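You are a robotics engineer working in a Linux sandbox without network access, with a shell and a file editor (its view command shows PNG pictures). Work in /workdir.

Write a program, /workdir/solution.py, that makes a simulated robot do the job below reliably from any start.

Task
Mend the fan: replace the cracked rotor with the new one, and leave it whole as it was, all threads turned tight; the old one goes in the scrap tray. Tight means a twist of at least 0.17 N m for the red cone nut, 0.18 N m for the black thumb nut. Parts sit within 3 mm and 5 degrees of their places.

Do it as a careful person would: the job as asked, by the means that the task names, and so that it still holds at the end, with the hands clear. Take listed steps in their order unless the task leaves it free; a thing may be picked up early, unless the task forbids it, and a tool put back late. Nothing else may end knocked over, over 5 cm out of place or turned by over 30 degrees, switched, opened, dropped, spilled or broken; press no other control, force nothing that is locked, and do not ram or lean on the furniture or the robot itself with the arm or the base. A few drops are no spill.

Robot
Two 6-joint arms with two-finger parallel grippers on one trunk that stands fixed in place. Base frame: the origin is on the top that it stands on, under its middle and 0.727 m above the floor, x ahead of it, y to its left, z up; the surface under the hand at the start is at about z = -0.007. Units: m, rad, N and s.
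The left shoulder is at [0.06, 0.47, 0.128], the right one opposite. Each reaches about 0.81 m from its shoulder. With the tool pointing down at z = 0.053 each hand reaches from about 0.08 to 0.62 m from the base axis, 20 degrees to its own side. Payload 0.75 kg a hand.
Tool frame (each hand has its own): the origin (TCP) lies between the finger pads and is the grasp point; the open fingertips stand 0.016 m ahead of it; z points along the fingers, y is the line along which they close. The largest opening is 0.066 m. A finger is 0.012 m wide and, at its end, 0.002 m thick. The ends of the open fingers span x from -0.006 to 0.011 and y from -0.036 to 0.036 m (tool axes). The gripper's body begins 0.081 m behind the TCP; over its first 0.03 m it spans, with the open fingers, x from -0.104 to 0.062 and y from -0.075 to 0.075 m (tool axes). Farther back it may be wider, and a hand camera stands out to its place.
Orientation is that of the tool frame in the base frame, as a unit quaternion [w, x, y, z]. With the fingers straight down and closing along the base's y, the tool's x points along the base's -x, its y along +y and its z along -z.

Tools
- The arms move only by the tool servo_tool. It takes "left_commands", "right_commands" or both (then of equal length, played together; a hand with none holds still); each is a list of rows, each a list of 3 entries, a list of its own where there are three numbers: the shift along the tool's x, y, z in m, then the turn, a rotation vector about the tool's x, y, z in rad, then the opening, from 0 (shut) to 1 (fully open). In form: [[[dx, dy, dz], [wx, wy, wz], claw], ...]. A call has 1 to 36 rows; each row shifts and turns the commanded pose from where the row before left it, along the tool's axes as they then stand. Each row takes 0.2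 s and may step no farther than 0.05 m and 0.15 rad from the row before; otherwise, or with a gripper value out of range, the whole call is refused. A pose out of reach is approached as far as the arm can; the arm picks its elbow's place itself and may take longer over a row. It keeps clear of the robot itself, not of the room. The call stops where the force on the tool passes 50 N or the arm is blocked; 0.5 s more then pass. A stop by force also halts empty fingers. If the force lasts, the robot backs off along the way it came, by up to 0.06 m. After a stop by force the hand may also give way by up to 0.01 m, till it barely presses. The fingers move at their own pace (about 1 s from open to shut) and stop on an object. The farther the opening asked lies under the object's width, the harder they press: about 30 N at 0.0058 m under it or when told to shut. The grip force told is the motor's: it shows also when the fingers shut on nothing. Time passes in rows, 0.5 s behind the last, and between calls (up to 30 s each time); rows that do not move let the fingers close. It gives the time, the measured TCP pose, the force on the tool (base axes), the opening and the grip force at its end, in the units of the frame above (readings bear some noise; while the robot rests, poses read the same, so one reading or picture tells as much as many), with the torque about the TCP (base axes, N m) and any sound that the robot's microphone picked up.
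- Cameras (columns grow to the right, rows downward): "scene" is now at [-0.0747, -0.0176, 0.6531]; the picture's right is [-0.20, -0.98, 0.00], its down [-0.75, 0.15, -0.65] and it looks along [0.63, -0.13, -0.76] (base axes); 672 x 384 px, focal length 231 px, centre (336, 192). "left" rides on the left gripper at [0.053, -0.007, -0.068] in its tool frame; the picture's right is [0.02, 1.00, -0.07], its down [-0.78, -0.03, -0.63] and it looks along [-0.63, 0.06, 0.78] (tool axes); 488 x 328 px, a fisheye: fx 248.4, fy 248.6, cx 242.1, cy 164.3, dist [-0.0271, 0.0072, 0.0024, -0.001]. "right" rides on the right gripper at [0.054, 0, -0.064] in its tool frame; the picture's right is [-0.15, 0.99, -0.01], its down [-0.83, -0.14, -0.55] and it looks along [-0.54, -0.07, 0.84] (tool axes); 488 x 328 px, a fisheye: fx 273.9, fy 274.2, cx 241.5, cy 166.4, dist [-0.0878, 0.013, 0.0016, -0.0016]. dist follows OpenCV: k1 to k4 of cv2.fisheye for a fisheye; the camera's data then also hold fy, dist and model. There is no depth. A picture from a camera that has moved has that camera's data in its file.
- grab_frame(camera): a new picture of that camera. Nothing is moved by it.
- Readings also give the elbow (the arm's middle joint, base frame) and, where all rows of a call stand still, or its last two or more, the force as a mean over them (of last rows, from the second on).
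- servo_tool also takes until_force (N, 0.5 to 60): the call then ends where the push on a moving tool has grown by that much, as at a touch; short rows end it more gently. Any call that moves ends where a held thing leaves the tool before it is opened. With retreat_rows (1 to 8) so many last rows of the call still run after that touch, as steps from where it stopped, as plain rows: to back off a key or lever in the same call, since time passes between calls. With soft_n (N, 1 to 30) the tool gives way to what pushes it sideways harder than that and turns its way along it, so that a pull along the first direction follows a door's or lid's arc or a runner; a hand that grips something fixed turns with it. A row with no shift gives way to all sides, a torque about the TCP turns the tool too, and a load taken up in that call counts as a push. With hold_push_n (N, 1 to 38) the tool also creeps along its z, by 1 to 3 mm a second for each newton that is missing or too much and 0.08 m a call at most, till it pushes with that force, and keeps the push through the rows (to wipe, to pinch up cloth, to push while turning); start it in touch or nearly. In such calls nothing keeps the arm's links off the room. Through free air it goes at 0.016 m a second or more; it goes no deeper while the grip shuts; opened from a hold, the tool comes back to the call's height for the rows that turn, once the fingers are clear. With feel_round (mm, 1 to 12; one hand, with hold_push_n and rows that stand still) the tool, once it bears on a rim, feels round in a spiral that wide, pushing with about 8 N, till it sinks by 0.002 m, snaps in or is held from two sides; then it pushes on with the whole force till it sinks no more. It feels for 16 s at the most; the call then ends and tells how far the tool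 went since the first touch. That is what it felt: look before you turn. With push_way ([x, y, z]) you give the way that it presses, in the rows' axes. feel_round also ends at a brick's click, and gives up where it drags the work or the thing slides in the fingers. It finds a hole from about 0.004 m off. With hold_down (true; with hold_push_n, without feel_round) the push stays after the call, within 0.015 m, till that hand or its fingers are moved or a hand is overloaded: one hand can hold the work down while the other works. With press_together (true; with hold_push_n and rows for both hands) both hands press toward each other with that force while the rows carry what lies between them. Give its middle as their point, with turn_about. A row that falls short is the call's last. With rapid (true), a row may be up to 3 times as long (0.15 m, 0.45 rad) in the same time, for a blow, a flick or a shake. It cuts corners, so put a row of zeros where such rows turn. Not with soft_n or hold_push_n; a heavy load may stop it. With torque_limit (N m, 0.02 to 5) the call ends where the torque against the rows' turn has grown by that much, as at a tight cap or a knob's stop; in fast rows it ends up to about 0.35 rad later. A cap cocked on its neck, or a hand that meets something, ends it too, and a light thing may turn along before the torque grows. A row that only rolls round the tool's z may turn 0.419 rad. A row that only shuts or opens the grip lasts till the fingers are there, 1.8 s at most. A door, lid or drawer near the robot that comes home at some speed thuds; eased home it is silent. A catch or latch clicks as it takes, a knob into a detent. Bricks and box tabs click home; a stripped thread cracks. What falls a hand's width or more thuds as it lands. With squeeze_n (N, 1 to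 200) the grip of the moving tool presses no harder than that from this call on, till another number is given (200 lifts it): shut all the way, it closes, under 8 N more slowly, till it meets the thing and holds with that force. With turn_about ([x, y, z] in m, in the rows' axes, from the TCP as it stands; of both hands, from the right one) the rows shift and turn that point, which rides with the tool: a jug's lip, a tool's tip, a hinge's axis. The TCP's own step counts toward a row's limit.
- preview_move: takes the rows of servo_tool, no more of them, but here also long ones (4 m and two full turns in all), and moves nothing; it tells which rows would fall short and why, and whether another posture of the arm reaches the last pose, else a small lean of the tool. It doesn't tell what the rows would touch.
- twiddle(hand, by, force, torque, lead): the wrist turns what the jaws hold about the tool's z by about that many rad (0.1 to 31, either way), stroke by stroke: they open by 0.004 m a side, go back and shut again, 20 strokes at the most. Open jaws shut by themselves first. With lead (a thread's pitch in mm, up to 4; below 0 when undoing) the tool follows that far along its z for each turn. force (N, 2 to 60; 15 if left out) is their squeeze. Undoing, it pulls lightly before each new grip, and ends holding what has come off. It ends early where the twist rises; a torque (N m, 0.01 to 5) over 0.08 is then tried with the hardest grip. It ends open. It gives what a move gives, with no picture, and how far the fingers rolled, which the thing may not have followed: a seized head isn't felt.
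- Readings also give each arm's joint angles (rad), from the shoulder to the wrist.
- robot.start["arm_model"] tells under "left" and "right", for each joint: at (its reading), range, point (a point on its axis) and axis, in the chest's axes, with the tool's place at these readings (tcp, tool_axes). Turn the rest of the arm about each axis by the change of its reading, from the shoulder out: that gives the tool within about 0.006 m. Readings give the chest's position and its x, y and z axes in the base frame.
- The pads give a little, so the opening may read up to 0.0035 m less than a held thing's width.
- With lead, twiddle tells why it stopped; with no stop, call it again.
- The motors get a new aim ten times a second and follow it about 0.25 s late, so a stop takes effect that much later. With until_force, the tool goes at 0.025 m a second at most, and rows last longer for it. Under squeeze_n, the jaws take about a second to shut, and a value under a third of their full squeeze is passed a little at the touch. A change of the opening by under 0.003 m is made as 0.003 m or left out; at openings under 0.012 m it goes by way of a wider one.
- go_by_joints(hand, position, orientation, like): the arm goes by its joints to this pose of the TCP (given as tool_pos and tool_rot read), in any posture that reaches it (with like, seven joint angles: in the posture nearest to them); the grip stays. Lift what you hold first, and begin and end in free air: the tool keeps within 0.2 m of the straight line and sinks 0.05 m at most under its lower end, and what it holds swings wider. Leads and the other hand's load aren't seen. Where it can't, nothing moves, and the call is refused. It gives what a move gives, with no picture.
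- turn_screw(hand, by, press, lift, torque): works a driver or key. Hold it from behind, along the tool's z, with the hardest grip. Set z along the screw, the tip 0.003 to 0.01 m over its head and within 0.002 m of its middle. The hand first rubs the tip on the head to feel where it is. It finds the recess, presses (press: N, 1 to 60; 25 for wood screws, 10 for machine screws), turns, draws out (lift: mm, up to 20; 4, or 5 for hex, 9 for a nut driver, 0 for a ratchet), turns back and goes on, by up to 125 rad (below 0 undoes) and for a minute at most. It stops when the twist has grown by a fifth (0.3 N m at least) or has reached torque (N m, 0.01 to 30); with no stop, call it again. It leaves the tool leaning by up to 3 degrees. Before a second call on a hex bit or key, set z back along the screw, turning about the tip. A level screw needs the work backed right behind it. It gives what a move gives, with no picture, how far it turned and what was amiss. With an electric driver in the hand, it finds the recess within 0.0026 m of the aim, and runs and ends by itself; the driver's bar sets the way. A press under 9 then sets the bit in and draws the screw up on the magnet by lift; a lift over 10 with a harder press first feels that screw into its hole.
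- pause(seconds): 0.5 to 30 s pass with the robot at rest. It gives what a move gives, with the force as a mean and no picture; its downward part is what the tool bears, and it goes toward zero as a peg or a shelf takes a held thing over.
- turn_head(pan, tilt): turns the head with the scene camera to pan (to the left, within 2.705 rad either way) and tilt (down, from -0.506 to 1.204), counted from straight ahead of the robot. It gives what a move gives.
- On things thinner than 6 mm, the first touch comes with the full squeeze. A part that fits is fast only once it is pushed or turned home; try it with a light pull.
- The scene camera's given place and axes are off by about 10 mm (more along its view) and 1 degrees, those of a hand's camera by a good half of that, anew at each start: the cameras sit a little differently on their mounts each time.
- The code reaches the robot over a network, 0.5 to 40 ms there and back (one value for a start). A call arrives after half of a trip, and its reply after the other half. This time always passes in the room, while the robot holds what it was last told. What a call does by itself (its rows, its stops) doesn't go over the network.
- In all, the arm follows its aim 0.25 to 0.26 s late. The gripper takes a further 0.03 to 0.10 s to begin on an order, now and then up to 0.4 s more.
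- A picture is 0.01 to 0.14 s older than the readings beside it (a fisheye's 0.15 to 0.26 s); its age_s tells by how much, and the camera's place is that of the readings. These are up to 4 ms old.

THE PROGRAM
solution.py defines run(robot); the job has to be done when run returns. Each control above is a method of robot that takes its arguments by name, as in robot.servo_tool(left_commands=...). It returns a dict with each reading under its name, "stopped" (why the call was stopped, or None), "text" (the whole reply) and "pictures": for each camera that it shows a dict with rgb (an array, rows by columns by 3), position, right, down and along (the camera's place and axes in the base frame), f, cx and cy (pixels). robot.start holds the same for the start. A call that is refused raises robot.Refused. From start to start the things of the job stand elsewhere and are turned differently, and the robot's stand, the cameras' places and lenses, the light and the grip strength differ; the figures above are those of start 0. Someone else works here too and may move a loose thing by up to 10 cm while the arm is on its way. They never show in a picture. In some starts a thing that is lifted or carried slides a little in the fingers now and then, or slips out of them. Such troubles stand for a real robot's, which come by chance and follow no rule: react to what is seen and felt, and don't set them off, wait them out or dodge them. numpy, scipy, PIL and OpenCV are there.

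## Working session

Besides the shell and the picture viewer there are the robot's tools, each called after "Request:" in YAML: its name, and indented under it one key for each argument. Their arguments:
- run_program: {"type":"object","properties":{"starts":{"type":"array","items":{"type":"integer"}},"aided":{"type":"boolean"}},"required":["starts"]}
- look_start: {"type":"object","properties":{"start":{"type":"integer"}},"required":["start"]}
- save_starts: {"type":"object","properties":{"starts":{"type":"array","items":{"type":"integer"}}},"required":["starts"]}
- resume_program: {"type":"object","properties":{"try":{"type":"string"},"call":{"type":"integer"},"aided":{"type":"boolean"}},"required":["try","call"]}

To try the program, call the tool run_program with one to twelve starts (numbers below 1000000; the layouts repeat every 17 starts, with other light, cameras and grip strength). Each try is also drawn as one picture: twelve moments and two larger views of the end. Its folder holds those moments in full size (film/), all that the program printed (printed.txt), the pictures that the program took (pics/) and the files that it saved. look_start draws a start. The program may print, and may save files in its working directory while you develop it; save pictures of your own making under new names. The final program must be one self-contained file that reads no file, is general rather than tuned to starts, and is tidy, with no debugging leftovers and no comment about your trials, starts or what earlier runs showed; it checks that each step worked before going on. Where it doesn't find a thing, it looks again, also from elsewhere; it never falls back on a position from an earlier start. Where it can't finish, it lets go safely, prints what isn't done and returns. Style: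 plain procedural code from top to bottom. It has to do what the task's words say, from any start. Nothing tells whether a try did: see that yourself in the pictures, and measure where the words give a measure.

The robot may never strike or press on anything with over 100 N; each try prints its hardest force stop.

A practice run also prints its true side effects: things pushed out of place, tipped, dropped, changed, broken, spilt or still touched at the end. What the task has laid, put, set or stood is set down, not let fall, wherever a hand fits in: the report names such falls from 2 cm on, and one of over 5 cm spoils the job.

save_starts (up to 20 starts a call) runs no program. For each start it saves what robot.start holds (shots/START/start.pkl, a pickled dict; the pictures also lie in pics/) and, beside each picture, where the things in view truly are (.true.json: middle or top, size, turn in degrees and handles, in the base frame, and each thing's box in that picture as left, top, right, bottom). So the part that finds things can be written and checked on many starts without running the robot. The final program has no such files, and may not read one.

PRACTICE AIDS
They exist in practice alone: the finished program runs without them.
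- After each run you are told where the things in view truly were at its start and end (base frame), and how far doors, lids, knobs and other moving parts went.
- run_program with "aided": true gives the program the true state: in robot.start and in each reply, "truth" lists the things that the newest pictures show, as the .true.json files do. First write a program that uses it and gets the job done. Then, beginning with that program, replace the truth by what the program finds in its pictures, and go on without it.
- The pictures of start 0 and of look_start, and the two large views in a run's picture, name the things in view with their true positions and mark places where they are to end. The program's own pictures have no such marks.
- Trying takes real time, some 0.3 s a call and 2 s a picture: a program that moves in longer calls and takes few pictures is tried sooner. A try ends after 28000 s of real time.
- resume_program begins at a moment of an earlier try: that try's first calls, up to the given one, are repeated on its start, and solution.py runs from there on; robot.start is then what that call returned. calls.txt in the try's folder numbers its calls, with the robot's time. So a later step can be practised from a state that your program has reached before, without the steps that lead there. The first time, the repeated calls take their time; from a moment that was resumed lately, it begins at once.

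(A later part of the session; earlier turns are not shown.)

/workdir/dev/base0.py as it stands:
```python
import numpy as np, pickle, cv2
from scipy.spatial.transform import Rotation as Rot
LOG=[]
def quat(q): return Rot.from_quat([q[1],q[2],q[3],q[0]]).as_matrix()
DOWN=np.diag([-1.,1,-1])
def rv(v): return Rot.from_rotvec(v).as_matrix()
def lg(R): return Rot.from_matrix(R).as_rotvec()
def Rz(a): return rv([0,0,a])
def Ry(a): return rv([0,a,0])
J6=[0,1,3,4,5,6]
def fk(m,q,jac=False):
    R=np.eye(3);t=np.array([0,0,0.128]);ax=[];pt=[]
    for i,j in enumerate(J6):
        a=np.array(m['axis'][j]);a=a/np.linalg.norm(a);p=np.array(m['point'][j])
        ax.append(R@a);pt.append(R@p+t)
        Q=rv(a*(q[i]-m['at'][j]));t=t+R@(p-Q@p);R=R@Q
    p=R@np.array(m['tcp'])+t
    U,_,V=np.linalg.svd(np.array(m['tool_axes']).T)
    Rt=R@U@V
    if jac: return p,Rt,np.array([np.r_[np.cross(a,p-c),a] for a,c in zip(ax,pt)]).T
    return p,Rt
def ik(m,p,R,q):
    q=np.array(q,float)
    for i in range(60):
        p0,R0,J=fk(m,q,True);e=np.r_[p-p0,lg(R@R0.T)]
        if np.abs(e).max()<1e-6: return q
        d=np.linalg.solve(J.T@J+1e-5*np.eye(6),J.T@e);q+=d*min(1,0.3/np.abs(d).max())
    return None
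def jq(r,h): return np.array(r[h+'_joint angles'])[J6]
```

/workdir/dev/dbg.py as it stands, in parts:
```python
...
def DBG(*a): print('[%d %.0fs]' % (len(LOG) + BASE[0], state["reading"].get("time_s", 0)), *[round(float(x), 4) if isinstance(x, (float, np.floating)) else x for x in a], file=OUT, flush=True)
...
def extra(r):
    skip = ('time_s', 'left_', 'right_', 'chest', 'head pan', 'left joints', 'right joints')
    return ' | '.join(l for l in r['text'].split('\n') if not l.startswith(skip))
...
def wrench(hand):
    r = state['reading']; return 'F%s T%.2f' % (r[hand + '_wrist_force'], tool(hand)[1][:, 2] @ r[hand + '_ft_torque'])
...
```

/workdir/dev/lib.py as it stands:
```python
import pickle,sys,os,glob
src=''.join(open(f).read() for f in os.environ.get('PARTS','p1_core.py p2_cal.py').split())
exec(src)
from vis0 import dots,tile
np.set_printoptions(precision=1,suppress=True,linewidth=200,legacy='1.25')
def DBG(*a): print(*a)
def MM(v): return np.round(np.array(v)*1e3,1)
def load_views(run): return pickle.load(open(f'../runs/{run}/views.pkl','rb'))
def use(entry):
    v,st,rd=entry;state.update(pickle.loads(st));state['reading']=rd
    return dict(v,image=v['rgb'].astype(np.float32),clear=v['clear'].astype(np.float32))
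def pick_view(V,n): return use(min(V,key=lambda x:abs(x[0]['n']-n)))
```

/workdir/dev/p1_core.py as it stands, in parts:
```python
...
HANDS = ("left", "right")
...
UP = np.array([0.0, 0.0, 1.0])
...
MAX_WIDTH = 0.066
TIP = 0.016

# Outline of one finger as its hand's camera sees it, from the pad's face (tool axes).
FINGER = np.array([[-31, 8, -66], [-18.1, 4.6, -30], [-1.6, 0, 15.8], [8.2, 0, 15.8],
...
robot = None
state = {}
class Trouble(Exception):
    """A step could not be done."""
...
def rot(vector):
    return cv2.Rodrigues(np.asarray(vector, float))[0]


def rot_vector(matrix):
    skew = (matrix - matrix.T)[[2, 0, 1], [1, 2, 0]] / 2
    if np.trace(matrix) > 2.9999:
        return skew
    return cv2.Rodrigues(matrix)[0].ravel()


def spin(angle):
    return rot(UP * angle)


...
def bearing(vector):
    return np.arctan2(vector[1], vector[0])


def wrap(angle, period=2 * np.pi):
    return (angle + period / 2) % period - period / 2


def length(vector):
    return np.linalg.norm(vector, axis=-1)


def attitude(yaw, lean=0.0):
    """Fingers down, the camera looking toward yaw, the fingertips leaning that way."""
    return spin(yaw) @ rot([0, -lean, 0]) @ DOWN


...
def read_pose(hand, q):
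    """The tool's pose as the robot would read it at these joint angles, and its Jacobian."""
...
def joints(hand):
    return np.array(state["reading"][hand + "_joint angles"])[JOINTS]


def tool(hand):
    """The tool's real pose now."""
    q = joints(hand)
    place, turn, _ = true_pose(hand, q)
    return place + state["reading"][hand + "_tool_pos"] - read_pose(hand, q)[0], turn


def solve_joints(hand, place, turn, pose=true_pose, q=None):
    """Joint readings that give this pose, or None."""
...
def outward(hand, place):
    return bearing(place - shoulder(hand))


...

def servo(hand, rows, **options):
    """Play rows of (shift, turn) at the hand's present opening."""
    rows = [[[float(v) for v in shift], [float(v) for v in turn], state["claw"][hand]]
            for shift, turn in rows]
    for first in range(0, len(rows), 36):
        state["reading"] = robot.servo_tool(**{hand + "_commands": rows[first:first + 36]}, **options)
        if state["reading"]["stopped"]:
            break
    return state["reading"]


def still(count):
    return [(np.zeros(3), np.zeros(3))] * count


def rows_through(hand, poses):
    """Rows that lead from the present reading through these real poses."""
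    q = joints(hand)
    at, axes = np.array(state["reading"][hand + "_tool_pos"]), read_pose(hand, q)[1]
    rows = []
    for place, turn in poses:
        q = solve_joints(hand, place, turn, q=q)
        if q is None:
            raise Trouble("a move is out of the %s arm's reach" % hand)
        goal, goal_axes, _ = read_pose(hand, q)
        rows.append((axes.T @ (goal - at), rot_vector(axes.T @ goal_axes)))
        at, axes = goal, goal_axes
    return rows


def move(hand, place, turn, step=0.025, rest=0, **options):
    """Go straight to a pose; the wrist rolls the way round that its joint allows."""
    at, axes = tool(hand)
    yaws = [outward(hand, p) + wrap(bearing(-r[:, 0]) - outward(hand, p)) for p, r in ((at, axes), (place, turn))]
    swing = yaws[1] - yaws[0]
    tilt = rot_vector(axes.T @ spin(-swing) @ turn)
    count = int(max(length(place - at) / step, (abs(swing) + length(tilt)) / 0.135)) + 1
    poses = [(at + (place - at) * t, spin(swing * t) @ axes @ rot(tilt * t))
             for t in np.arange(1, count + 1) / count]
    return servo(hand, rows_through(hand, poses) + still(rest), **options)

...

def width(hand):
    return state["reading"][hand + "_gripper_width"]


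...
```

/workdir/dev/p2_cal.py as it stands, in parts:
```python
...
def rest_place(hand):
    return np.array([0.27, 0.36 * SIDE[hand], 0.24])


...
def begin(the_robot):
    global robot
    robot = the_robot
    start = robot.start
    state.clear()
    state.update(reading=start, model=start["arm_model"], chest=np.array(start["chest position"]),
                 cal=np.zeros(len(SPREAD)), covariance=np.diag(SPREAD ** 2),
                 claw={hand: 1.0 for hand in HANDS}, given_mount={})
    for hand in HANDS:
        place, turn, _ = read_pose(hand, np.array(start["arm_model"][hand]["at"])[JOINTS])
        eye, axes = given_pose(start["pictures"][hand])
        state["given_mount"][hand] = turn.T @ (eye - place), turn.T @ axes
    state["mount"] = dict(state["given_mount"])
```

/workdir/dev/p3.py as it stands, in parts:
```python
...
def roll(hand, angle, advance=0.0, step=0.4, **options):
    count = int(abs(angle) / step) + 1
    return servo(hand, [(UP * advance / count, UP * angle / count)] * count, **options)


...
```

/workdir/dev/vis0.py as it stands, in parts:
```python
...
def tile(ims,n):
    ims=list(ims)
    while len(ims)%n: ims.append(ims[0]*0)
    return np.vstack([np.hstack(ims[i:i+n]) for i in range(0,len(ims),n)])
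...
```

View /workdir/start0/pics/000_scene.png

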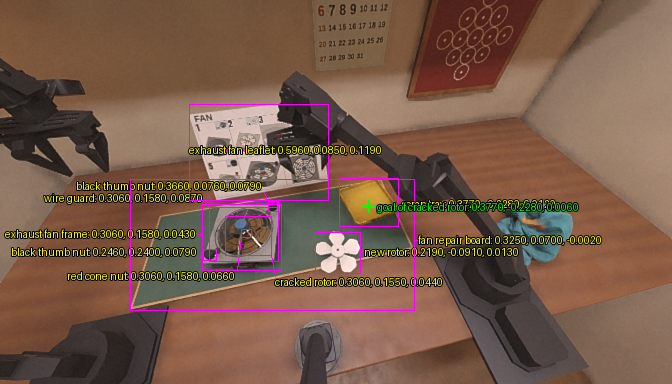

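```bash
cd /workdir/dev; ls ../shots/0 ../shots/0/pics; cat ../shots/0/pics/*scene*.true.json; cat ../shots/0/pics/000_scene.json; python3 -c "
import pickle,cv2,numpy as np
from vis0 import tile
ims=[]
for s in range(17):
    S=pickle.load(open(f'../shots/{s}/start.pkl','rb'))
    im=S['pictures']['scene']['rgb'][...,::-1][100:384,86:586].copy();cv2.putText(im,str(s),(5,20),0,.6,(0,255,255),2);ims.append(im)
cv2.imwrite('../pics/a.png',tile(ims[:9],3));cv2.imwrite('../pics/b.png',tile(ims[9:],3))
print(S.keys())
"
```

```text
../shots/0:
pics
start.pkl

../shots/0/pics:
000_left.json
000_left.png
000_left.true.json
000_right.json
000_right.png
000_right.true.json
000_scene.json
000_scene.png
000_scene.true.json
{"time_s": 0.0, "things": [{"name": "exhaust fan frame", "centre": [0.306, 0.158, 0.043], "size": [0.182, 0.182, 0.081], "yaw": -99.0, "tilt": 0, "foot_top_z": [0.002, 0.083], "box": [202, 204, 281, 270]}, {"name": "new rotor", "centre": [0.219, -0.091, 0.013], "size": [0.124, 0.13, 0.023], "yaw": -8.0, "tilt": 0, "foot_top_z": [0.002, 0.025], "box": [315, 232, 360, 273]}, {"name": "wire guard", "centre": [0.306, 0.158, 0.087], "size": [0.172, 0.172, 0.038], "yaw": -99.0, "tilt": 0, "foot_top_z": [0.068, 0.106], "box": [209, 207, 278, 261]}, {"name": "red cone nut", "centre": [0.306, 0.158, 0.066], "size": [0.029, 0.029, 0.022], "yaw": -99.0, "tilt": 0, "foot_top_z": [0.056, 0.077], "box": [241, 229, 251, 237]}, {"name": "black thumb nut", "centre": [0.246, 0.24, 0.079], "size": [0.024, 0.024, 0.015], "yaw": -99.0, "tilt": 0, "foot_top_z": [0.072, 0.087], "box": [203, 249, 216, 260]}, {"name": "black thumb nut", "centre": [0.366, 0.076, 0.079], "size": [0.024, 0.024, 0.015], "yaw": -99.0, "tilt": 0, "foot_top_z": [0.072, 0.087], "box": [268, 202, 278, 211]}, {"name":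 "cracked rotor", "centre": [0.306, 0.155, 0.044], "size": [0.124, 0.13, 0.023], "yaw": -99.0, "tilt": 0, "foot_top_z": [0.032, 0.055], "box": [225, 216, 271, 255]}, {"name": "scrap tray", "top": [0.377, -0.228, 0.006], "size": [0.144, 0.144], "yaw": 101.0}, {"name": "fan repair board", "centre": [0.325, 0.07, -0.002], "size": [0.769, 0.289, 0.008], "yaw": -89.0, "tilt": 0, "foot_top_z": [-0.007, 0.002], "box": [130, 179, 414, 310]}, {"name": "scrap tray", "centre": [0.377, -0.228, 0.012], "size": [0.153, 0.153, 0.021], "yaw": -79.0, "tilt": 0, "foot_top_z": [0.002, 0.023], "box": [339, 178, 398, 226]}, {"name": "exhaust fan leaflet", "centre": [0.596, 0.085, 0.119], "size": [0.399, 0.183, 0.252], "yaw": -88.0, "tilt": 0, "foot_top_z": [-0.007, 0.245], "box": [189, 104, 328, 200]}]}{"position": [-0.0747, -0.0176, 0.6531], "right": [-0.2011, -0.9796, 0.0], "down": [-0.7464, 0.1533, -0.6477], "along": [0.6344, -0.1303, -0.7619], "f": 230.7, "cx": 336.0, "cy": 192.0, "age_s": 0.044}dict_keys(['stopped', 'text', 'time_s', 'left_tool_pos', 'left_tool_rot', 'left_wrist_force', 'left_ft_torque', 'left_gripper_width', 'left_grip_force', 'left_joint angles', 'left_elbow', 'right_tool_pos', 'right_tool_rot', 'right_wrist_force', 'right_ft_torque', 'right_gripper_width', 'right_grip_force', 'right_joint angles', 'right_elbow', 'chest position', 'chest axes', 'head pan, tilt', 'pictures', 'arm_model'])
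```

View /workdir/pics/a.png

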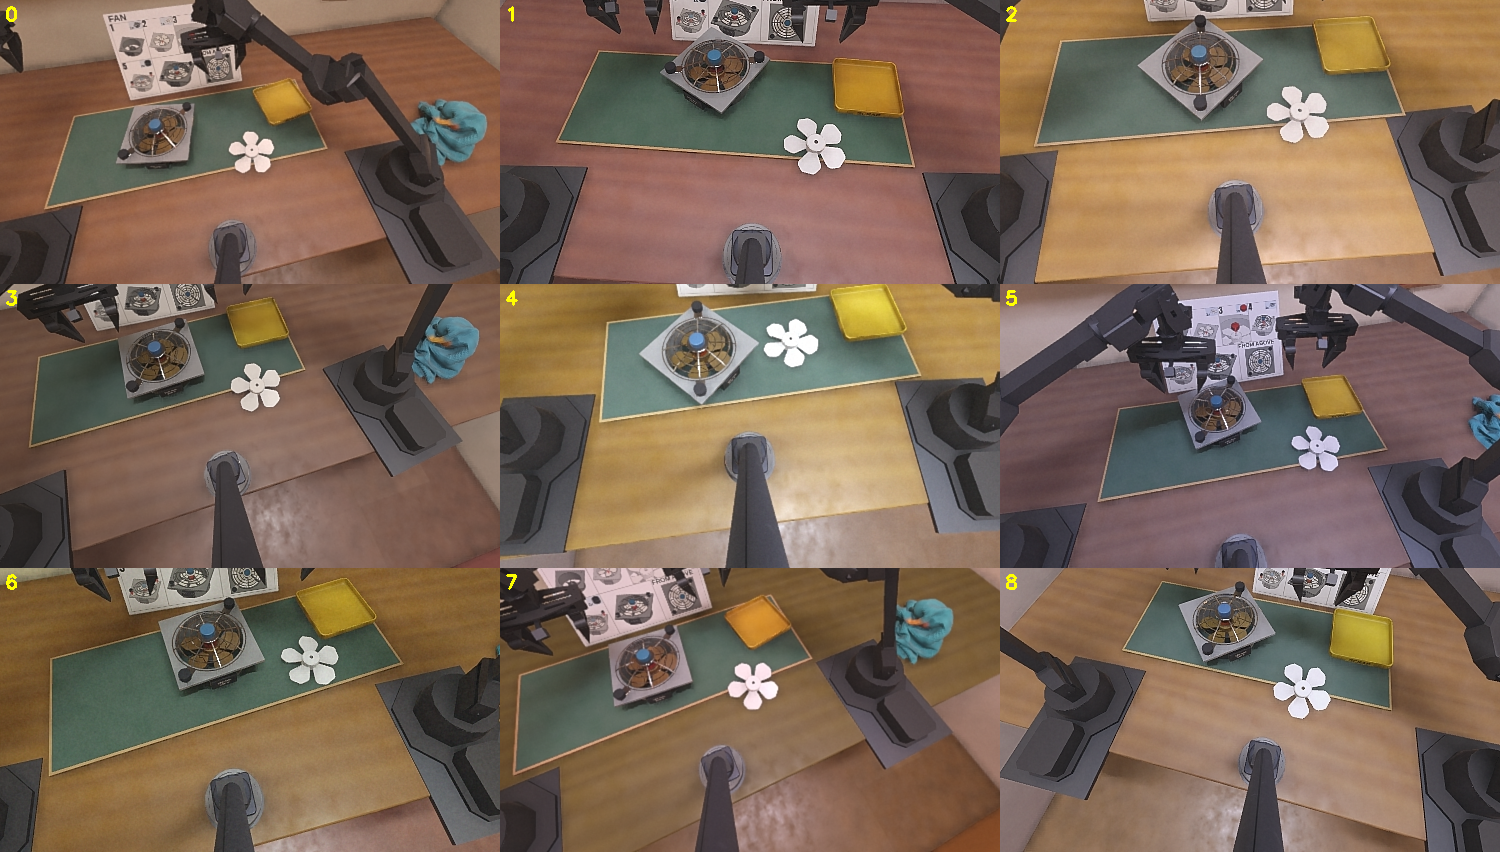

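View /workdir/pics/b.png

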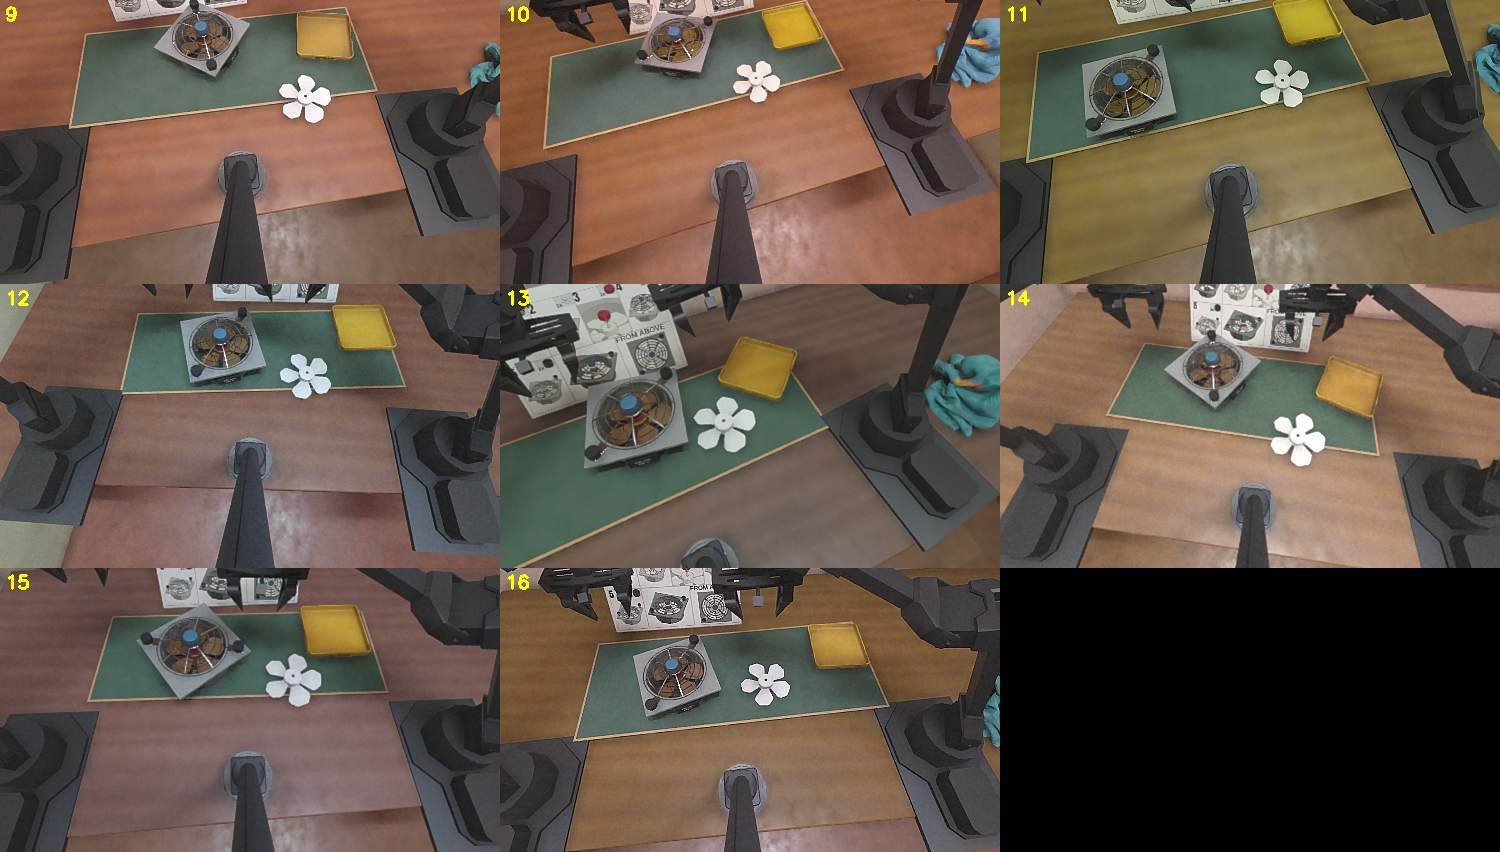

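```bash
cd /workdir/dev; cat an7.py; ls ../runs/006_start3 ../runs/008_start9; python3 -c "
import json,numpy as np
for s in range(17):
    T=json.load(open(f'../shots/{s}/pics/000_scene.true.json'))['things']
    g=lambda n:[t for t in T if t['name']==n and 'centre' in t][0]
    f,r,t,b,l=map(g,('exhaust fan frame','new rotor','scrap tray','fan repair board','exhaust fan leaflet'))
    c=np.array(f['centre'][:2]);N=[np.array(x['centre'][:2]) for x in T if x['name']=='black thumb nut']
    d=lambda p,s:round(float(np.linalg.norm(p-[.06,.47*s])),2)
    print(s,'fan',f['centre'][:2],f['yaw'],'k%.2f'%(f['size'][0]/.19),'L',d(c,1),[d(n,1) for n in N],'R',d(c,-1),[d(n,-1) for n in N],'rot',r['centre'][:2],r['tilt'],'tray',t['centre'][:2],'b',b['centre'],'leaf%.2f'%(l['centre'][0]-l['size'][1]/2))
"
```

```text
from lib import *
class Rb: start=pickle.load(open('../shots/9/start.pkl','rb'))
begin(Rb);h='left'
L=pickle.load(open('../runs/007_start9/log.pkl','rb'))+pickle.load(open('../runs/008_start9/log.pkl','rb'))
p,R,_=read_pose(h,joints(h))
for i,(n,k,r) in enumerate(L):
    if h+'_commands' in k:
        p0=p
        for s,w,g in k[h+'_commands']: p=p+R@s;R=R@rot(w)
        state['reading']=r;q=joints(h);qc=solve_joints(h,p,R,read_pose,q);o=heading(outward(h,p));B=np.array([o,np.cross(UP,o),UP])
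        if 36<i<43 or 60<i<74 or 147<i<192 or 216<i<236: print(i+1,'d',MM(B@(p-p0)).round(0),'lag',MM(B@(r[h+'_tool_pos']-p)),MM(q-qc).round(0) if qc is not None else 0,'F',B@r[h+'_wrist_force'],round(q[2],2))
../runs/006_start3:
calls.txt
ck.pkl
film
film.png
log.pkl
pics
printed.txt
solution.py
views.pkl

../runs/008_start9:
calls.txt
ck.pkl
dbg.txt
film
film.png
log.pkl
pics
printed.txt
solution.py
views.pkl
0 fan [0.306, 0.158] -99.0 k0.96 L 0.4 [0.3, 0.5] R 0.67 [0.73, 0.63] rot [0.219, -0.091] 0 tray [0.377, -0.228] b [0.325, 0.07, -0.002] leaf0.50
1 fan [0.398, 0.093] -125.0 k0.99 L 0.51 [0.42, 0.6] R 0.66 [0.74, 0.58] rot [0.222, -0.134] 0 tray [0.381, -0.276] b [0.341, 0.044, -0.002] leaf0.54
2 fan [0.306, 0.044] -48.0 k1.03 L 0.49 [0.44, 0.56] R 0.57 [0.54, 0.62] rot [0.187, -0.164] 0 tray [0.361, -0.328] b [0.311, -0.002, 0.003] leaf0.50
3 fan [0.348, 0.062] -92.0 k1.04 L 0.5 [0.39, 0.61] R 0.6 [0.65, 0.58] rot [0.183, -0.158] 8 tray [0.396, -0.248] b [0.364, 0.051, -0.005] leaf0.55
4 fan [0.239, 0.103] -41.0 k1.01 L 0.41 [0.38, 0.46] R 0.6 [0.57, 0.65] rot [0.286, -0.117] 0 tray [0.366, -0.328] b [0.276, -0.03, 0.0] leaf0.46
5 fan [0.359, 0.03] -71.0 k0.99 L 0.53 [0.44, 0.63] R 0.58 [0.58, 0.6] rot [0.235, -0.236] 0 tray [0.405, -0.339] b [0.327, -0.045, 0.0] leaf0.51
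6 fan [0.324, -0.013] -81.0 k0.99 L 0.55 [0.46, 0.65] R 0.53 [0.55, 0.53] rot [0.255, -0.237] 0 tray [0.394, -0.348] b [0.305, -0.039, 0.002] leaf0.50
7 fan [0.318, 0.085] -93.0 k1.02 L 0.46 [0.36, 0.57] R 0.61 [0.66, 0.58] rot [0.174, -0.156] 9 tray [0.369, -0.26] b [0.33, 0.05, 0.003] leaf0.50
8 fan [0.336, 0.172] -52.0 k1.08 L 0.41 [0.33, 0.5] R 0.7 [0.68, 0.74] rot [0.197, -0.069] 10 tray [0.404, -0.219] b [0.351, 0.073, 0.0] leaf0.52
9 fan [0.352, 0.068] -34.0 k0.95 L 0.5 [0.46, 0.55] R 0.61 [0.55, 0.68] rot [0.172, -0.177] 0 tray [0.359, -0.265] b [0.313, 0.024, -0.002] leaf0.50
10 fan [0.401, 0.068] -114.0 k0.94 L 0.53 [0.43, 0.62] R 0.64 [0.7, 0.58] rot [0.256, -0.116] 0 tray [0.413, -0.272] b [0.36, 0.04, -0.004] leaf0.53
11 fan [0.25, 0.176] -85.0 k0.94 L 0.35 [0.26, 0.45] R 0.67 [0.72, 0.64] rot [0.214, -0.164] 0 tray [0.391, -0.278] b [0.312, 0.024, -0.001] leaf0.50
12 fan [0.297, 0.098] -72.0 k1.05 L 0.44 [0.35, 0.54] R 0.62 [0.63, 0.62] rot [0.243, -0.144] 0 tray [0.429, -0.327] b [0.338, -0.015, -0.003] leaf0.53
13 fan [0.341, 0.022] -103.0 k1.06 L 0.53 [0.42, 0.64] R 0.57 [0.63, 0.52] rot [0.255, -0.15] 0 tray [0.365, -0.302] b [0.298, 0.012, -0.006] leaf0.49
14 fan [0.354, 0.147] -33.0 k1.06 L 0.44 [0.39, 0.5] R 0.68 [0.62, 0.76] rot [0.176, -0.105] 0 tray [0.358, -0.266] b [0.318, 0.051, 0.002] leaf0.50
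15 fan [0.301, 0.127] -143.0 k1.07 L 0.42 [0.34, 0.51] R 0.64 [0.76, 0.53] rot [0.235, -0.123] 0 tray [0.384, -0.258] b [0.328, 0.014, 0.001] leaf0.50
16 fan [0.283, 0.143] -73.0 k0.96 L 0.4 [0.31, 0.49] R 0.65 [0.67, 0.65] rot [0.257, -0.086] 0 tray [0.358, -0.317] b [0.304, -0.002, -0.001] leaf0.49
```

```bash
cd /workdir/dev; cat > an8.py <<'E'
from lib import *
for run,s in (('006_start0',0),('006_start3',3),('006_start5',5),('007_start9',9)):
    class Rb: start=pickle.load(open(f'../shots/{s}/start.pkl','rb'))
    L=pickle.load(open(f'../runs/{run}/log.pkl','rb'))[:50]
    for h in HANDS:
        begin(Rb);q0=joints(h);p,R,_=read_pose(h,q0);print(run,h)
        for i,(n,k,r) in enumerate(L):
            if h+'_commands' in k:
                for sh,w,g in k[h+'_commands']: p=p+R@sh;R=R@rot(w)
                state['reading']=r;q=joints(h);qc=solve_joints(h,p,R,read_pose,q)
                if abs(q-q0).max()>.02 and h=='left': print('  ',i+1,'dq',MM(q-q0).round(0),'cmd-q',MM(qc-q).round(0),'F',r[h+'_wrist_force'],'q',q[1:3])
                q0=q
E
python3 an8.py
```

```text
006_start0 left
   2 dq [ 672.  473. -206.  -11. -272. -260.] cmd-q [  0.   3. -11.   9.  -5.  -9.] F [-3.3, 5.7, -1.8] q [0.3 1.2]
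   3 dq [   3.   12.   92.    6. -132.  -10.] cmd-q [-0. -2. 12. 12. -9. -7.] F [0.1, -0.7, 2.1] q [0.4 1.3]
006_start0 right
006_start3 left
   2 dq [  38.   87.    5.   -3. -119. -885.] cmd-q [ 4.  3.  4.  3. -8. -9.] F [-4.4, 5.2, -2.7] q [0.3 1.2]
   3 dq [   4.    5.  122.    1. -134.  -16.] cmd-q [ 3.  8.  8.  5. -6. -4.] F [0.5, -1.2, 2.3] q [0.3 1.3]
006_start3 right
006_start5 left
   2 dq [ -120.   -12.   256.     3.  -267. -1049.] cmd-q [-2. -3.  6. -1. -3. -8.] F [0.9, -2.7, 2.1] q [0.4 1.2]
   3 dq [   0.    2.  127.    2. -131.  -10.] cmd-q [-3. -2.  8. -6. -3. -4.] F [3.1, -3.7, 1.9] q [0.4 1.3]
006_start5 right
007_start9 left
   1 dq [-395. -511.  829.    7. -342. -385.] cmd-q [ 3. -5.  6. -7.  2. -1.] F [3.2, -2.4, 2.7] q [-0.4  2.1]
   26 dq [  475.   814. -1063.   -16.   273.  -468.] cmd-q [  0.  10. -19.   3.   4.  -5.] F [-5.3, 7.2, -4.3] q [0.4 1. ]
   28 dq [  19.   29.   93.    9. -147.  902.] cmd-q [ 2.  2. 11.  2. -8.  9.] F [-0.5, 1.2, 1.7] q [0.5 1.1]
   30 dq [  41. -239.  453. -103. -419. -495.] cmd-q [  4. -18.  14.   4.  -9.  -9.] F [3.4, -5.4, 0.7] q [0.2 1.6]
   32 dq [  -82.   220.  -560.   104.   548. -1343.] cmd-q [-1.  1.  2. -1. -8. -4.] F [-4.0, 4.4, -2.2] q [0.4 1. ]
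   34 dq [  -6.   58.   40.   -5. -101. -698.] cmd-q [ -7.  -2.  22.   1. -17.  -8.] F [-0.1, -0.6, 2.6] q [0.5 1.1]
   37 dq [   0.   12.   52.   28.  -49. 1327.] cmd-q [ 1. -1.  6.  3. -2.  6.] F [2.4, -2.6, 3.1] q [0.5 1.1]
   39 dq [  6.   3.  74.   0. -80.  16.] cmd-q [  3.   5.  11.   6. -10.   3.] F [0.9, -1.3, 2.5] q [0.5 1.2]
   40 dq [  3.   4.  31.   0. -37.   1.] cmd-q [ 1. 10.  3.  8. -2. -1.] F [1.1, -2.1, 2.6] q [0.5 1.2]
   43 dq [  68.   72. -120.  -21.   75.  340.] cmd-q [ 55.  11.  -5.  26. -17.  16.] F [-1.5, 16.2, 1.2] q [0.6 1.1]
   44 dq [ 49.  14. -23.  -3.  -7.  49.] cmd-q [ 63.  12. -12.  38.  -9.   7.] F [2.3, 15.7, 1.1] q [0.6 1.1]
   49 dq [24.  0.  0.  8. 12. -5.] cmd-q [ 66.  -2.   8.  51.   8. -10.] F [12.4, -3.3, 3.8] q [0.6 1.1]
   50 dq [ -1.   0.   0.  13.   5. -21.] cmd-q [45.  2.  2. 36.  9. -4.] F [4.4, 4.4, -0.7] q [0.6 1.1]
007_start9 right
```

```bash
cd /workdir/dev; cat > an8.py <<'E'
from lib import *
np.set_printoptions(precision=2)
for runs,s in ((['006_start0'],0),(['006_start3'],3),(['006_start5'],5),(['007_start9','008_start9'],9)):
    class Rb: start=pickle.load(open(f'../shots/{s}/start.pkl','rb'))
    L=sum([pickle.load(open(f'../runs/{run}/log.pkl','rb')) for run in runs],[])
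    for h in HANDS:
        begin(Rb);q0=joints(h);p,R,_=read_pose(h,q0);D=[]
        for i,(n,k,r) in enumerate(L):
            if h+'_commands' in k:
                if 'hold_push_n' in k: break
                for sh,w,g in k[h+'_commands']: p=p+R@sh;R=R@rot(w)
                state['reading']=r;q=joints(h);qc=solve_joints(h,p,R,read_pose,q)
                tau=read_pose(h,q)[2].T@np.r_[r[h+'_wrist_force'],r[h+'_ft_torque']]
                if qc is not None: D.append(np.r_[qc-q,tau,q-q0])
                q0=q
        D=np.array(D)
        if len(D)<6: continue
        print(runs,h,len(D))
        d=np.diff(D,axis=0)
        for j in range(6):
            k=-(d[:,j]@d[:,6+j])/(d[:,j]@d[:,j]);res=D[:,j]+D[:,6+j]/k;mv=abs(D[:,12+j])>.015
            print('  j',j,'kp %.1f'%k,'res mean %.1f sd %.1f dsd %.1f'%(res.mean()*1e3,res.std()*1e3,np.diff(res).std()*1e3/1.41),'fric %.2f +- %.2f'%(np.median(-D[mv,6+j]*np.sign(D[mv,12+j])),np.std(-D[mv,6+j]*np.sign(D[mv,12+j]))))
        if len(D)>100: print(MM(D[::8,:6]+D[::8,6:12]/np.array([-(d[:,j]@d[:,6+j])/(d[:,j]@d[:,j]) for j in range(6)])).round(0).T)
print(L[60][2]['text'])
E
python3 an8.py
```

```text
['006_start0'] left 51
  j 0 kp 2.9 res mean -10.7 sd 96.1 dsd 85.7 fric 0.43 +- 0.00
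  j 1 kp -56.0 res mean -14.3 sd 18.1 dsd 6.8 fric -0.42 +- 0.00
  j 2 kp 104.8 res mean 2.1 sd 7.5 dsd 5.0 fric 1.27 +- 0.58
  j 3 kp -10.9 res mean 16.1 sd 11.2 dsd 9.6 fric nan +- nan
  j 4 kp 23.6 res mean -16.5 sd 39.1 dsd 14.9 fric 0.66 +- 0.71
  j 5 kp 6.6 res mean -6.3 sd 7.1 dsd 3.3 fric 0.10 +- 0.00
['006_start3'] left 51
  j 0 kp 30.7 res mean 0.9 sd 6.7 dsd 6.4 fric -0.15 +- 0.00
  j 1 kp -3.2 res mean 4.8 sd 182.2 dsd 128.7 fric -0.67 +- 0.00
  j 2 kp 195.3 res mean 0.3 sd 5.2 dsd 3.2 fric 0.87 +- 0.00
  j 3 kp 17.6 res mean -3.6 sd 5.8 dsd 5.0 fric nan +- nan
  j 4 kp 49.6 res mean -9.2 sd 19.1 dsd 8.5 fric 0.58 +- 0.73
  j 5 kp 4.9 res mean -2.0 sd 7.8 dsd 4.1 fric 0.08 +- 0.02
['006_start5'] left 51
  j 0 kp 73.1 res mean -0.1 sd 3.4 dsd 3.3 fric 0.32 +- 0.00
  j 1 kp -34.1 res mean -6.6 sd 20.7 dsd 11.8 fric nan +- nan
  j 2 kp 159.6 res mean -2.4 sd 6.4 dsd 4.5 fric 1.32 +- 0.25
  j 3 kp 11.6 res mean 0.0 sd 11.0 dsd 8.8 fric nan +- nan
  j 4 kp 96.8 res mean -5.3 sd 8.5 dsd 4.0 fric -0.87 +- 0.24
  j 5 kp 4.7 res mean 6.0 sd 8.7 dsd 5.8 fric 0.07 +- 0.00
['007_start9', '008_start9'] left 192
  j 0 kp 74.9 res mean 0.3 sd 4.0 dsd 3.7 fric 0.22 +- 1.72
  j 1 kp 103.2 res mean -4.3 sd 15.3 dsd 13.4 fric 0.62 +- 1.09
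  j 2 kp 165.3 res mean 4.6 sd 8.6 dsd 6.2 fric 1.30 +- 1.06
  j 3 kp 42.3 res mean 4.2 sd 6.1 dsd 3.5 fric -0.06 +- 0.40
  j 4 kp 6.2 res mean -13.0 sd 148.8 dsd 132.1 fric -0.46 +- 0.85
  j 5 kp 8.3 res mean -0.3 sd 14.0 dsd 6.0 fric 0.08 +- 0.23
[[   4.    1.    8.   -3.    3.   -4.   -0.    1.    5.    2.   -0.   -5.    4.    2.    1.   -3.   -0.   -1.   -2.   -0.    5.    7.   -6.    2.]
 [  -9.    6.    7.    3.   -8.  -26.    6.    4.  -23.   -9.  -11.  -12.  -16.  -11.  -28.  -19.  -16.  -19.  -16.   40.    6.   19.   19.   -4.]
 [  -4.   11.   12.    7.   -1.   -5.    9.    8.   -9.    0.   -4.    4.   -3.   10.    5.   -6.   11.    8.   15.   12.   19.    3.   21.   12.]
 [  -4.    2.   -8.   -2.    9.    5.    4.   10.   15.    5.    7.    5.    5.    9.    5.    0.   -0.    3.   -1.    4.   10.   -7.    3.    6.]
 [-116.  177.  438.   97.  -59.   60.   -7.  119.  -90.  -67. -144.   70.  130.   38. -276. -330.   19.  -62. -226.   18.  110.  -51.  294.  125.]
 [  10.    9.  -11.    0.    6.   -0.    1.  -10.    1.   -2.   -5.    2.    3.   -0.   -1.   -0.    1.    1.   -0.   10.   -7.    9.    4.  -12.]]
['007_start9', '008_start9'] right 17
  j 0 kp 29.7 res mean -2.3 sd 11.6 dsd 10.1 fric 0.25 +- 0.21
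  j 1 kp -3.4 res mean 4.9 sd 220.1 dsd 157.9 fric -0.09 +- 0.80
  j 2 kp 35.7 res mean 1.5 sd 38.9 dsd 33.4 fric 1.29 +- 1.24
  j 3 kp -1.0 res mean -46.3 sd 109.1 dsd 109.8 fric -0.05 +- 0.08
  j 4 kp 95.0 res mean -5.3 sd 9.2 dsd 8.9 fric -0.33 +- 1.18
  j 5 kp 1.6 res mean 18.6 sd 36.2 dsd 33.4 fric 0.07 +- 0.04
time_s: 80.7
left_tool_pos: [0.2943, 0.0156, 0.1683]
left_tool_rot: [-0.018, 0.487, 0.873, -0.014]
left_wrist_force: [-5.1, 8.5, -3.2]
left_mean force: [-3.24, 5.38, -1.45]
left_ft_torque: [-0.03, -0.08, -0.04]
left_gripper_width: 0.0401
left_grip_force: 0.0
left_joint angles: [1.079, 0.586, 0.0, 0.909, 0.044, 1.665, 0.065]
left_elbow: [0.162, 0.2801, 0.3451]
right_tool_pos: [0.3105, -0.0777, 0.0819]
right_tool_rot: [0.127, 0.253, 0.855, 0.435]
right_wrist_force: [-1.3, -0.8, 7.8]
right_mean force: [-0.66, -1.15, 7.68]
right_still pressing with: 6
right_ft_torque: [-0.02, -0.03, 0.07]
right_gripper_width: 0.0
right_grip_force: 23.7
right_joint angles: [1.002, 0.131, 0.0, 2.253, -0.005, -0.182, 1.58]
right_elbow: [0.1129, -0.3871, 0.4183]
left joints allow a turn about the tool's z of: [3.142, -2.967]
chest position: [-0.0002, -0.0001, 0.128]
chest axes: [[1.0, 0.0, 0.0001], [0.0, 1.0, 0.0], [-0.0001, 0.0, 1.0]]
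head pan, tilt: [-0.117, 1.117]
numpy/_core/fromnumeric.py:3860: RuntimeWarning: Mean of empty slice.
  return _methods._mean(a, axis=axis, dtype=dtype,
numpy/_core/_methods.py:144: RuntimeWarning: invalid value encountered in scalar divide
  ret = ret.dtype.type(ret / rcount)
numpy/_core/_methods.py:222: RuntimeWarning: Degrees of freedom <= 0 for slice
  ret = _var(a, axis=axis, dtype=dtype, out=out, ddof=ddof,
numpy/_core/_methods.py:180: RuntimeWarning: invalid value encountered in divide
  arrmean = um.true_divide(arrmean, div, out=arrmean,
numpy/_core/_methods.py:214: RuntimeWarning: invalid value encountered in scalar divide
  ret = ret.dtype.type(ret / rcount)
```

```bash
cd /workdir/dev; python3 - <<'E'
s=open('p1_core.py').read()
a=s.index('def servo(');b=s.index('def width(')
new='''def servo(hand, rows, **options):
    """Play rows of (shift, turn) at the hand's present opening, and keep track of the arm's aim."""
    at, axes = state["aim"][hand]
    for shift, turn in rows:
        at, axes = at + axes @ shift, axes @ rot(turn)
    state["aim"][hand] = at, axes
    rows = [[[float(v) for v in shift], [float(v) for v in turn], state["claw"][hand]] for shift, turn in rows]
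    for first in range(0, len(rows), 36):
        state["reading"] = robot.servo_tool(**{hand + "_commands": rows[first:first + 36]}, **options)
        if state["reading"]["stopped"]:
            state["aim"][hand] = read_pose(hand, joints(hand))[:2]
            break
    return state["reading"]


def still(count):
    return [(np.zeros(3), np.zeros(3))] * count


def drive(hand, path, **options):
    """Lead the arm's aim through these joint angles."""
    at, axes = state["aim"][hand]
    rows = []
    for q in path:
        goal, goal_axes, _ = read_pose(hand, q)
        shift, turn = goal - at, rot_vector(axes.T @ goal_axes)
        count = int(max(length(shift) / 0.049, length(turn) / 0.148)) + 1
        rows += [((axes @ rot(turn * i / count)).T @ shift / count, turn / count) for i in range(count)]
        at, axes = goal, goal_axes
    return servo(hand, rows, **options)


def lag(hand, way):
    """How far the aim must lie ahead of joints that move this way (-1 to 1)."""
    behind, ahead = state["lag"][hand]
    return (ahead + behind) / 2 + (ahead - behind) / 2 * way


def follow(hand, path, rest=0, learn=0.6):
    """Take the joints along a path, leading them by their lag, and leave them unstrained."""
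    ways = np.tanh(np.diff([joints(hand)] + path, axis=0) / 0.0007)
    aims = [q + lag(hand, way) for q, way in zip(path, ways)]
    reading = drive(hand, aims + [aims[-1]] + [path[-1] + lag(hand, 0.0)] * (1 + rest))
    if reading["stopped"]:
        raise Trouble("the %s arm met something on its way" % hand)
    short = np.clip(path[-1] - joints(hand), -PLAY, PLAY)
    behind, ahead = state["lag"][hand] + learn * short * (0.6 + 0.4 * np.outer([-1, 1], ways[-1])) * np.abs(ways[-1])
    state["lag"][hand] = (ahead + behind) / 2 + np.outer([-1, 1], np.clip((ahead - behind) / 2, PLAY / 3, PLAY * 2))
    FOLLOW(hand, path, ways, aims)


def move(hand, place, turn, step=0.025, **options):
    """Go straight to a pose; the wrist rolls the way round that its joint allows."""
    at, axes = tool(hand)
    yaws = [outward(hand, p) + wrap(bearing(-r[:, 0]) - outward(hand, p)) for p, r in ((at, axes), (place, turn))]
    swing = yaws[1] - yaws[0]
    tilt = rot_vector(axes.T @ spin(-swing) @ turn)
    count = int(max(length(place - at) / step, (abs(swing) + length(tilt)) / 0.135)) + 1
    path = [joints(hand)]
    for t in np.arange(1, count + 1) / count:
        path.append(solve_joints(hand, at + (place - at) * t, spin(swing * t) @ axes @ rot(tilt * t), q=path[-1]))
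        if path[-1] is None:
            raise Trouble("a move is out of the %s arm's reach" % hand)
    follow(hand, path[1:], **options)


def settle(hand, place, turn, within=0.0006, height=0.002, tries=6):
    """Work off what is left of the way, mostly with the wrist, whose joints stick the least."""
    weights = 1 / np.array([0.0001, 0.0001, 0.001, 0.01, 0.01, 0.003])
    costs = np.diag(np.array([0.004, 0.001, 0.005, 0.02, 0.02, 0.05]) ** -2)
    for _ in range(tries):
        at, axes = tool(hand)
        miss = np.r_[place - at, rot_vector(turn @ axes.T)]
        if length(miss[:2]) < within and abs(miss[2]) < height:
            break
        slope = read_pose(hand, joints(hand))[2] * weights[:, None]
        follow(hand, [joints(hand) + np.linalg.solve(slope.T @ slope + costs, slope.T @ (miss * weights))])


def lower(hand, place, turn, **tolerances):
    """Come down on a place from above."""
    if tool(hand)[0][2] > place[2] + 0.016:
        move(hand, place + UP * 0.01, turn, step=0.01)
    move(hand, place, turn, step=0.005)
    settle(hand, place, turn, **tolerances)


'''
s=s[:a]+new+s[b:]
s=s.replace("TIP = 0.016\n","TIP = 0.016\nPLAY = np.array([3, 13, 10, 4, 6, 7]) / 1000\n")
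open('p1_core.py','w').write(s)
s=open('p2_cal.py').read()
s=s.replace('''claw={hand: 1.0 for hand in HANDS}, given_mount={})
    for hand in HANDS:
''','''claw={}, aim={}, lag={}, given_mount={})
    for hand in HANDS:
        state["claw"][hand], state["lag"][hand] = 1.0, np.outer([-1, 1], PLAY)
        state["aim"][hand] = read_pose(hand, joints(hand))[:2]
''')
open('p2_cal.py','w').write(s)
E
cat >> dbg.py <<'E'

VERB = [0]
def FOLLOW(hand, path, ways, aims):
    if VERB[0]: DBG('   way', np.round(ways[-1], 1), 'lag', MM(aims[-1] - joints(hand)).round(0), 'err', MM(path[-1] - joints(hand)).round(0))
E
cat > x5.py <<'E'
def run(r):
    begin(r);h='left';VERB[0]=1
    def err(p,R): a,A=tool(h);return MM(p-a),MM(rot_vector(R@A.T)).round(0),wrench(h)
    move('right',rest_place('right'),attitude(.5),step=.04)
    for n,p in enumerate(([.31,.02,.16],[.22,-.02,.16],[.40,.07,.16],[.25,.28,.16])):
        p=np.array(p);R=attitude(outward(h,p))
        move(h,p+UP*.06,R);DBG('over',*err(p+UP*.06,R))
        if n==2:
            g,G=state['aim'][h];v=rot_vector(G);a=length(v)
            state['reading']=r.go_by_joints(hand=h,position=[float(x) for x in g],orientation=[float(x) for x in np.r_[np.cos(a/2),np.sin(a/2)*v/a]]);DBG('gbj',*err(p+UP*.06,R),extra(state['reading']))
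        move(h,p+UP*.01,R,step=.01);DBG('down',*err(p+UP*.01,R))
        move(h,p,R,step=.005);DBG('down',*err(p,R))
        settle(h,p,R,within=.0003);DBG('settled',*err(p,R))
        servo(h,still(15));DBG('rested',*err(p,R))
        for d in ([.002,0,0],[0,.002,0],[0,0,0]):
            settle(h,p+d,R,within=.0003);DBG('shift',*err(p+d,R))
        roll(h,2.5);roll(h,-2.5);DBG('rolled',*err(p,R))
        move(h,p+UP*.06,R);DBG('up',*err(p+UP*.06,R),MM(state['lag'][h]).round(0).tolist())
E
cat p1_core.py p2_cal.py p3.py x5.py dbg.py > ../solution.py
```

```text
(no output)
```

Request:
run_program:
  starts: [9,0]
  aided: true

```text
start 9: the program ran to its end; ended at 153 s after 111 calls; force stops 0; side effects: none; picture: runs/009_start9/film.png
truly, at the start (base frame, m): exhaust fan frame middle [0.352, 0.068, 0.043], turned -34.0 degrees; new rotor middle [0.172, -0.177, 0.014], turned -88.0 degrees; wire guard middle [0.352, 0.068, 0.087], turned -34.0 degrees; red cone nut middle [0.352, 0.068, 0.067], turned -34.0 degrees; black thumb nut middle [0.253, 0.048, 0.08], turned -34.0 degrees; black thumb nut middle [0.451, 0.088, 0.08], turned -34.0 degrees; cracked rotor middle [0.354, 0.067, 0.044], turned -34.0 degrees; scrap tray top [0.359, -0.265, 0.006], turned 80.0 degrees; scrap tray middle [0.359, -0.265, 0.013], turned -100.0 degrees; fan repair board middle [0.313, 0.024, -0.002], turned -88.0 degrees; exhaust fan leaflet middle [0.594, 0.144, 0.12], turned -85.0 degrees
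truly, at the end (base frame, m): exhaust fan frame middle [0.352, 0.068, 0.043], turned -34.0 degrees; new rotor middle [0.172, -0.177, 0.014], turned -88.0 degrees; wire guard middle [0.352, 0.068, 0.087], turned -34.0 degrees; red cone nut middle [0.352, 0.068, 0.067], turned -34.0 degrees; black thumb nut middle [0.253, 0.048, 0.08], turned -34.0 degrees; black thumb nut middle [0.451, 0.088, 0.08], turned -34.0 degrees; cracked rotor middle [0.354, 0.067, 0.044], turned -34.0 degrees; scrap tray top [0.359, -0.265, 0.006], turned 80.0 degrees; scrap tray middle [0.359, -0.265, 0.013], turned -100.0 degrees; fan repair board middle [0.313, 0.024, -0.002], turned -88.0 degrees; exhaust fan leaflet middle [0.594, 0.144, 0.12], turned -85.0 degrees; small teal t-shirt middle [0.179, -0.725, 0.029], its own corners (two of the hem, then the upper outer ends) [[0.105, -0.725, -0.005], [0.17, -0.718, -0.005], [0.238, -0.811, -0.005], [0.117, -0.644, -0.005]], the middle of its top edge [0.27, -0.74, -0.005], 21% lying open

start 0: the program ran to its end; ended at 141 s after 95 calls; force stops 0; side effects: none; picture: runs/009_start0/film.png
truly, at the start (base frame, m): exhaust fan frame middle [0.306, 0.158, 0.043], turned -99.0 degrees; new rotor middle [0.219, -0.091, 0.013], turned -8.0 degrees; wire guard middle [0.306, 0.158, 0.087], turned -99.0 degrees; red cone nut middle [0.306, 0.158, 0.066], turned -99.0 degrees; black thumb nut middle [0.246, 0.24, 0.079], turned -99.0 degrees; black thumb nut middle [0.366, 0.076, 0.079], turned -99.0 degrees; cracked rotor middle [0.306, 0.155, 0.044], turned -99.0 degrees; scrap tray top [0.377, -0.228, 0.006], turned 101.0 degrees; fan repair board middle [0.325, 0.07, -0.002], turned -89.0 degrees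; scrap tray middle [0.377, -0.228, 0.012], turned -79.0 degrees; exhaust fan leaflet middle [0.596, 0.085, 0.119], turned -88.0 degrees
truly, at the end (base frame, m): exhaust fan frame middle [0.306, 0.158, 0.043], turned -99.0 degrees; new rotor middle [0.219, -0.091, 0.013], turned -8.0 degrees; wire guard middle [0.306, 0.158, 0.087], turned -99.0 degrees; red cone nut middle [0.306, 0.158, 0.066], turned -99.0 degrees; black thumb nut middle [0.246, 0.24, 0.079], turned -99.0 degrees; black thumb nut middle [0.366, 0.076, 0.079], turned -99.0 degrees; cracked rotor middle [0.306, 0.155, 0.044], turned -99.0 degrees; scrap tray top [0.377, -0.228, 0.006], turned 101.0 degrees; scrap tray middle [0.377, -0.228, 0.012], turned -79.0 degrees; fan repair board middle [0.325, 0.07, -0.002], turned -89.0 degrees; small teal t-shirt middle [0.169, -0.692, 0.028], its own corners (two of the hem, then the upper outer ends) [[0.095, -0.688, -0.005], [0.16, -0.684, -0.005], [0.223, -0.78, -0.006], [0.112, -0.607, -0.006]], the middle of its top edge [0.259, -0.711, -0.005], 21% lying open; exhaust fan leaflet middle [0.596, 0.085, 0.119], turned -88.0 degrees
```

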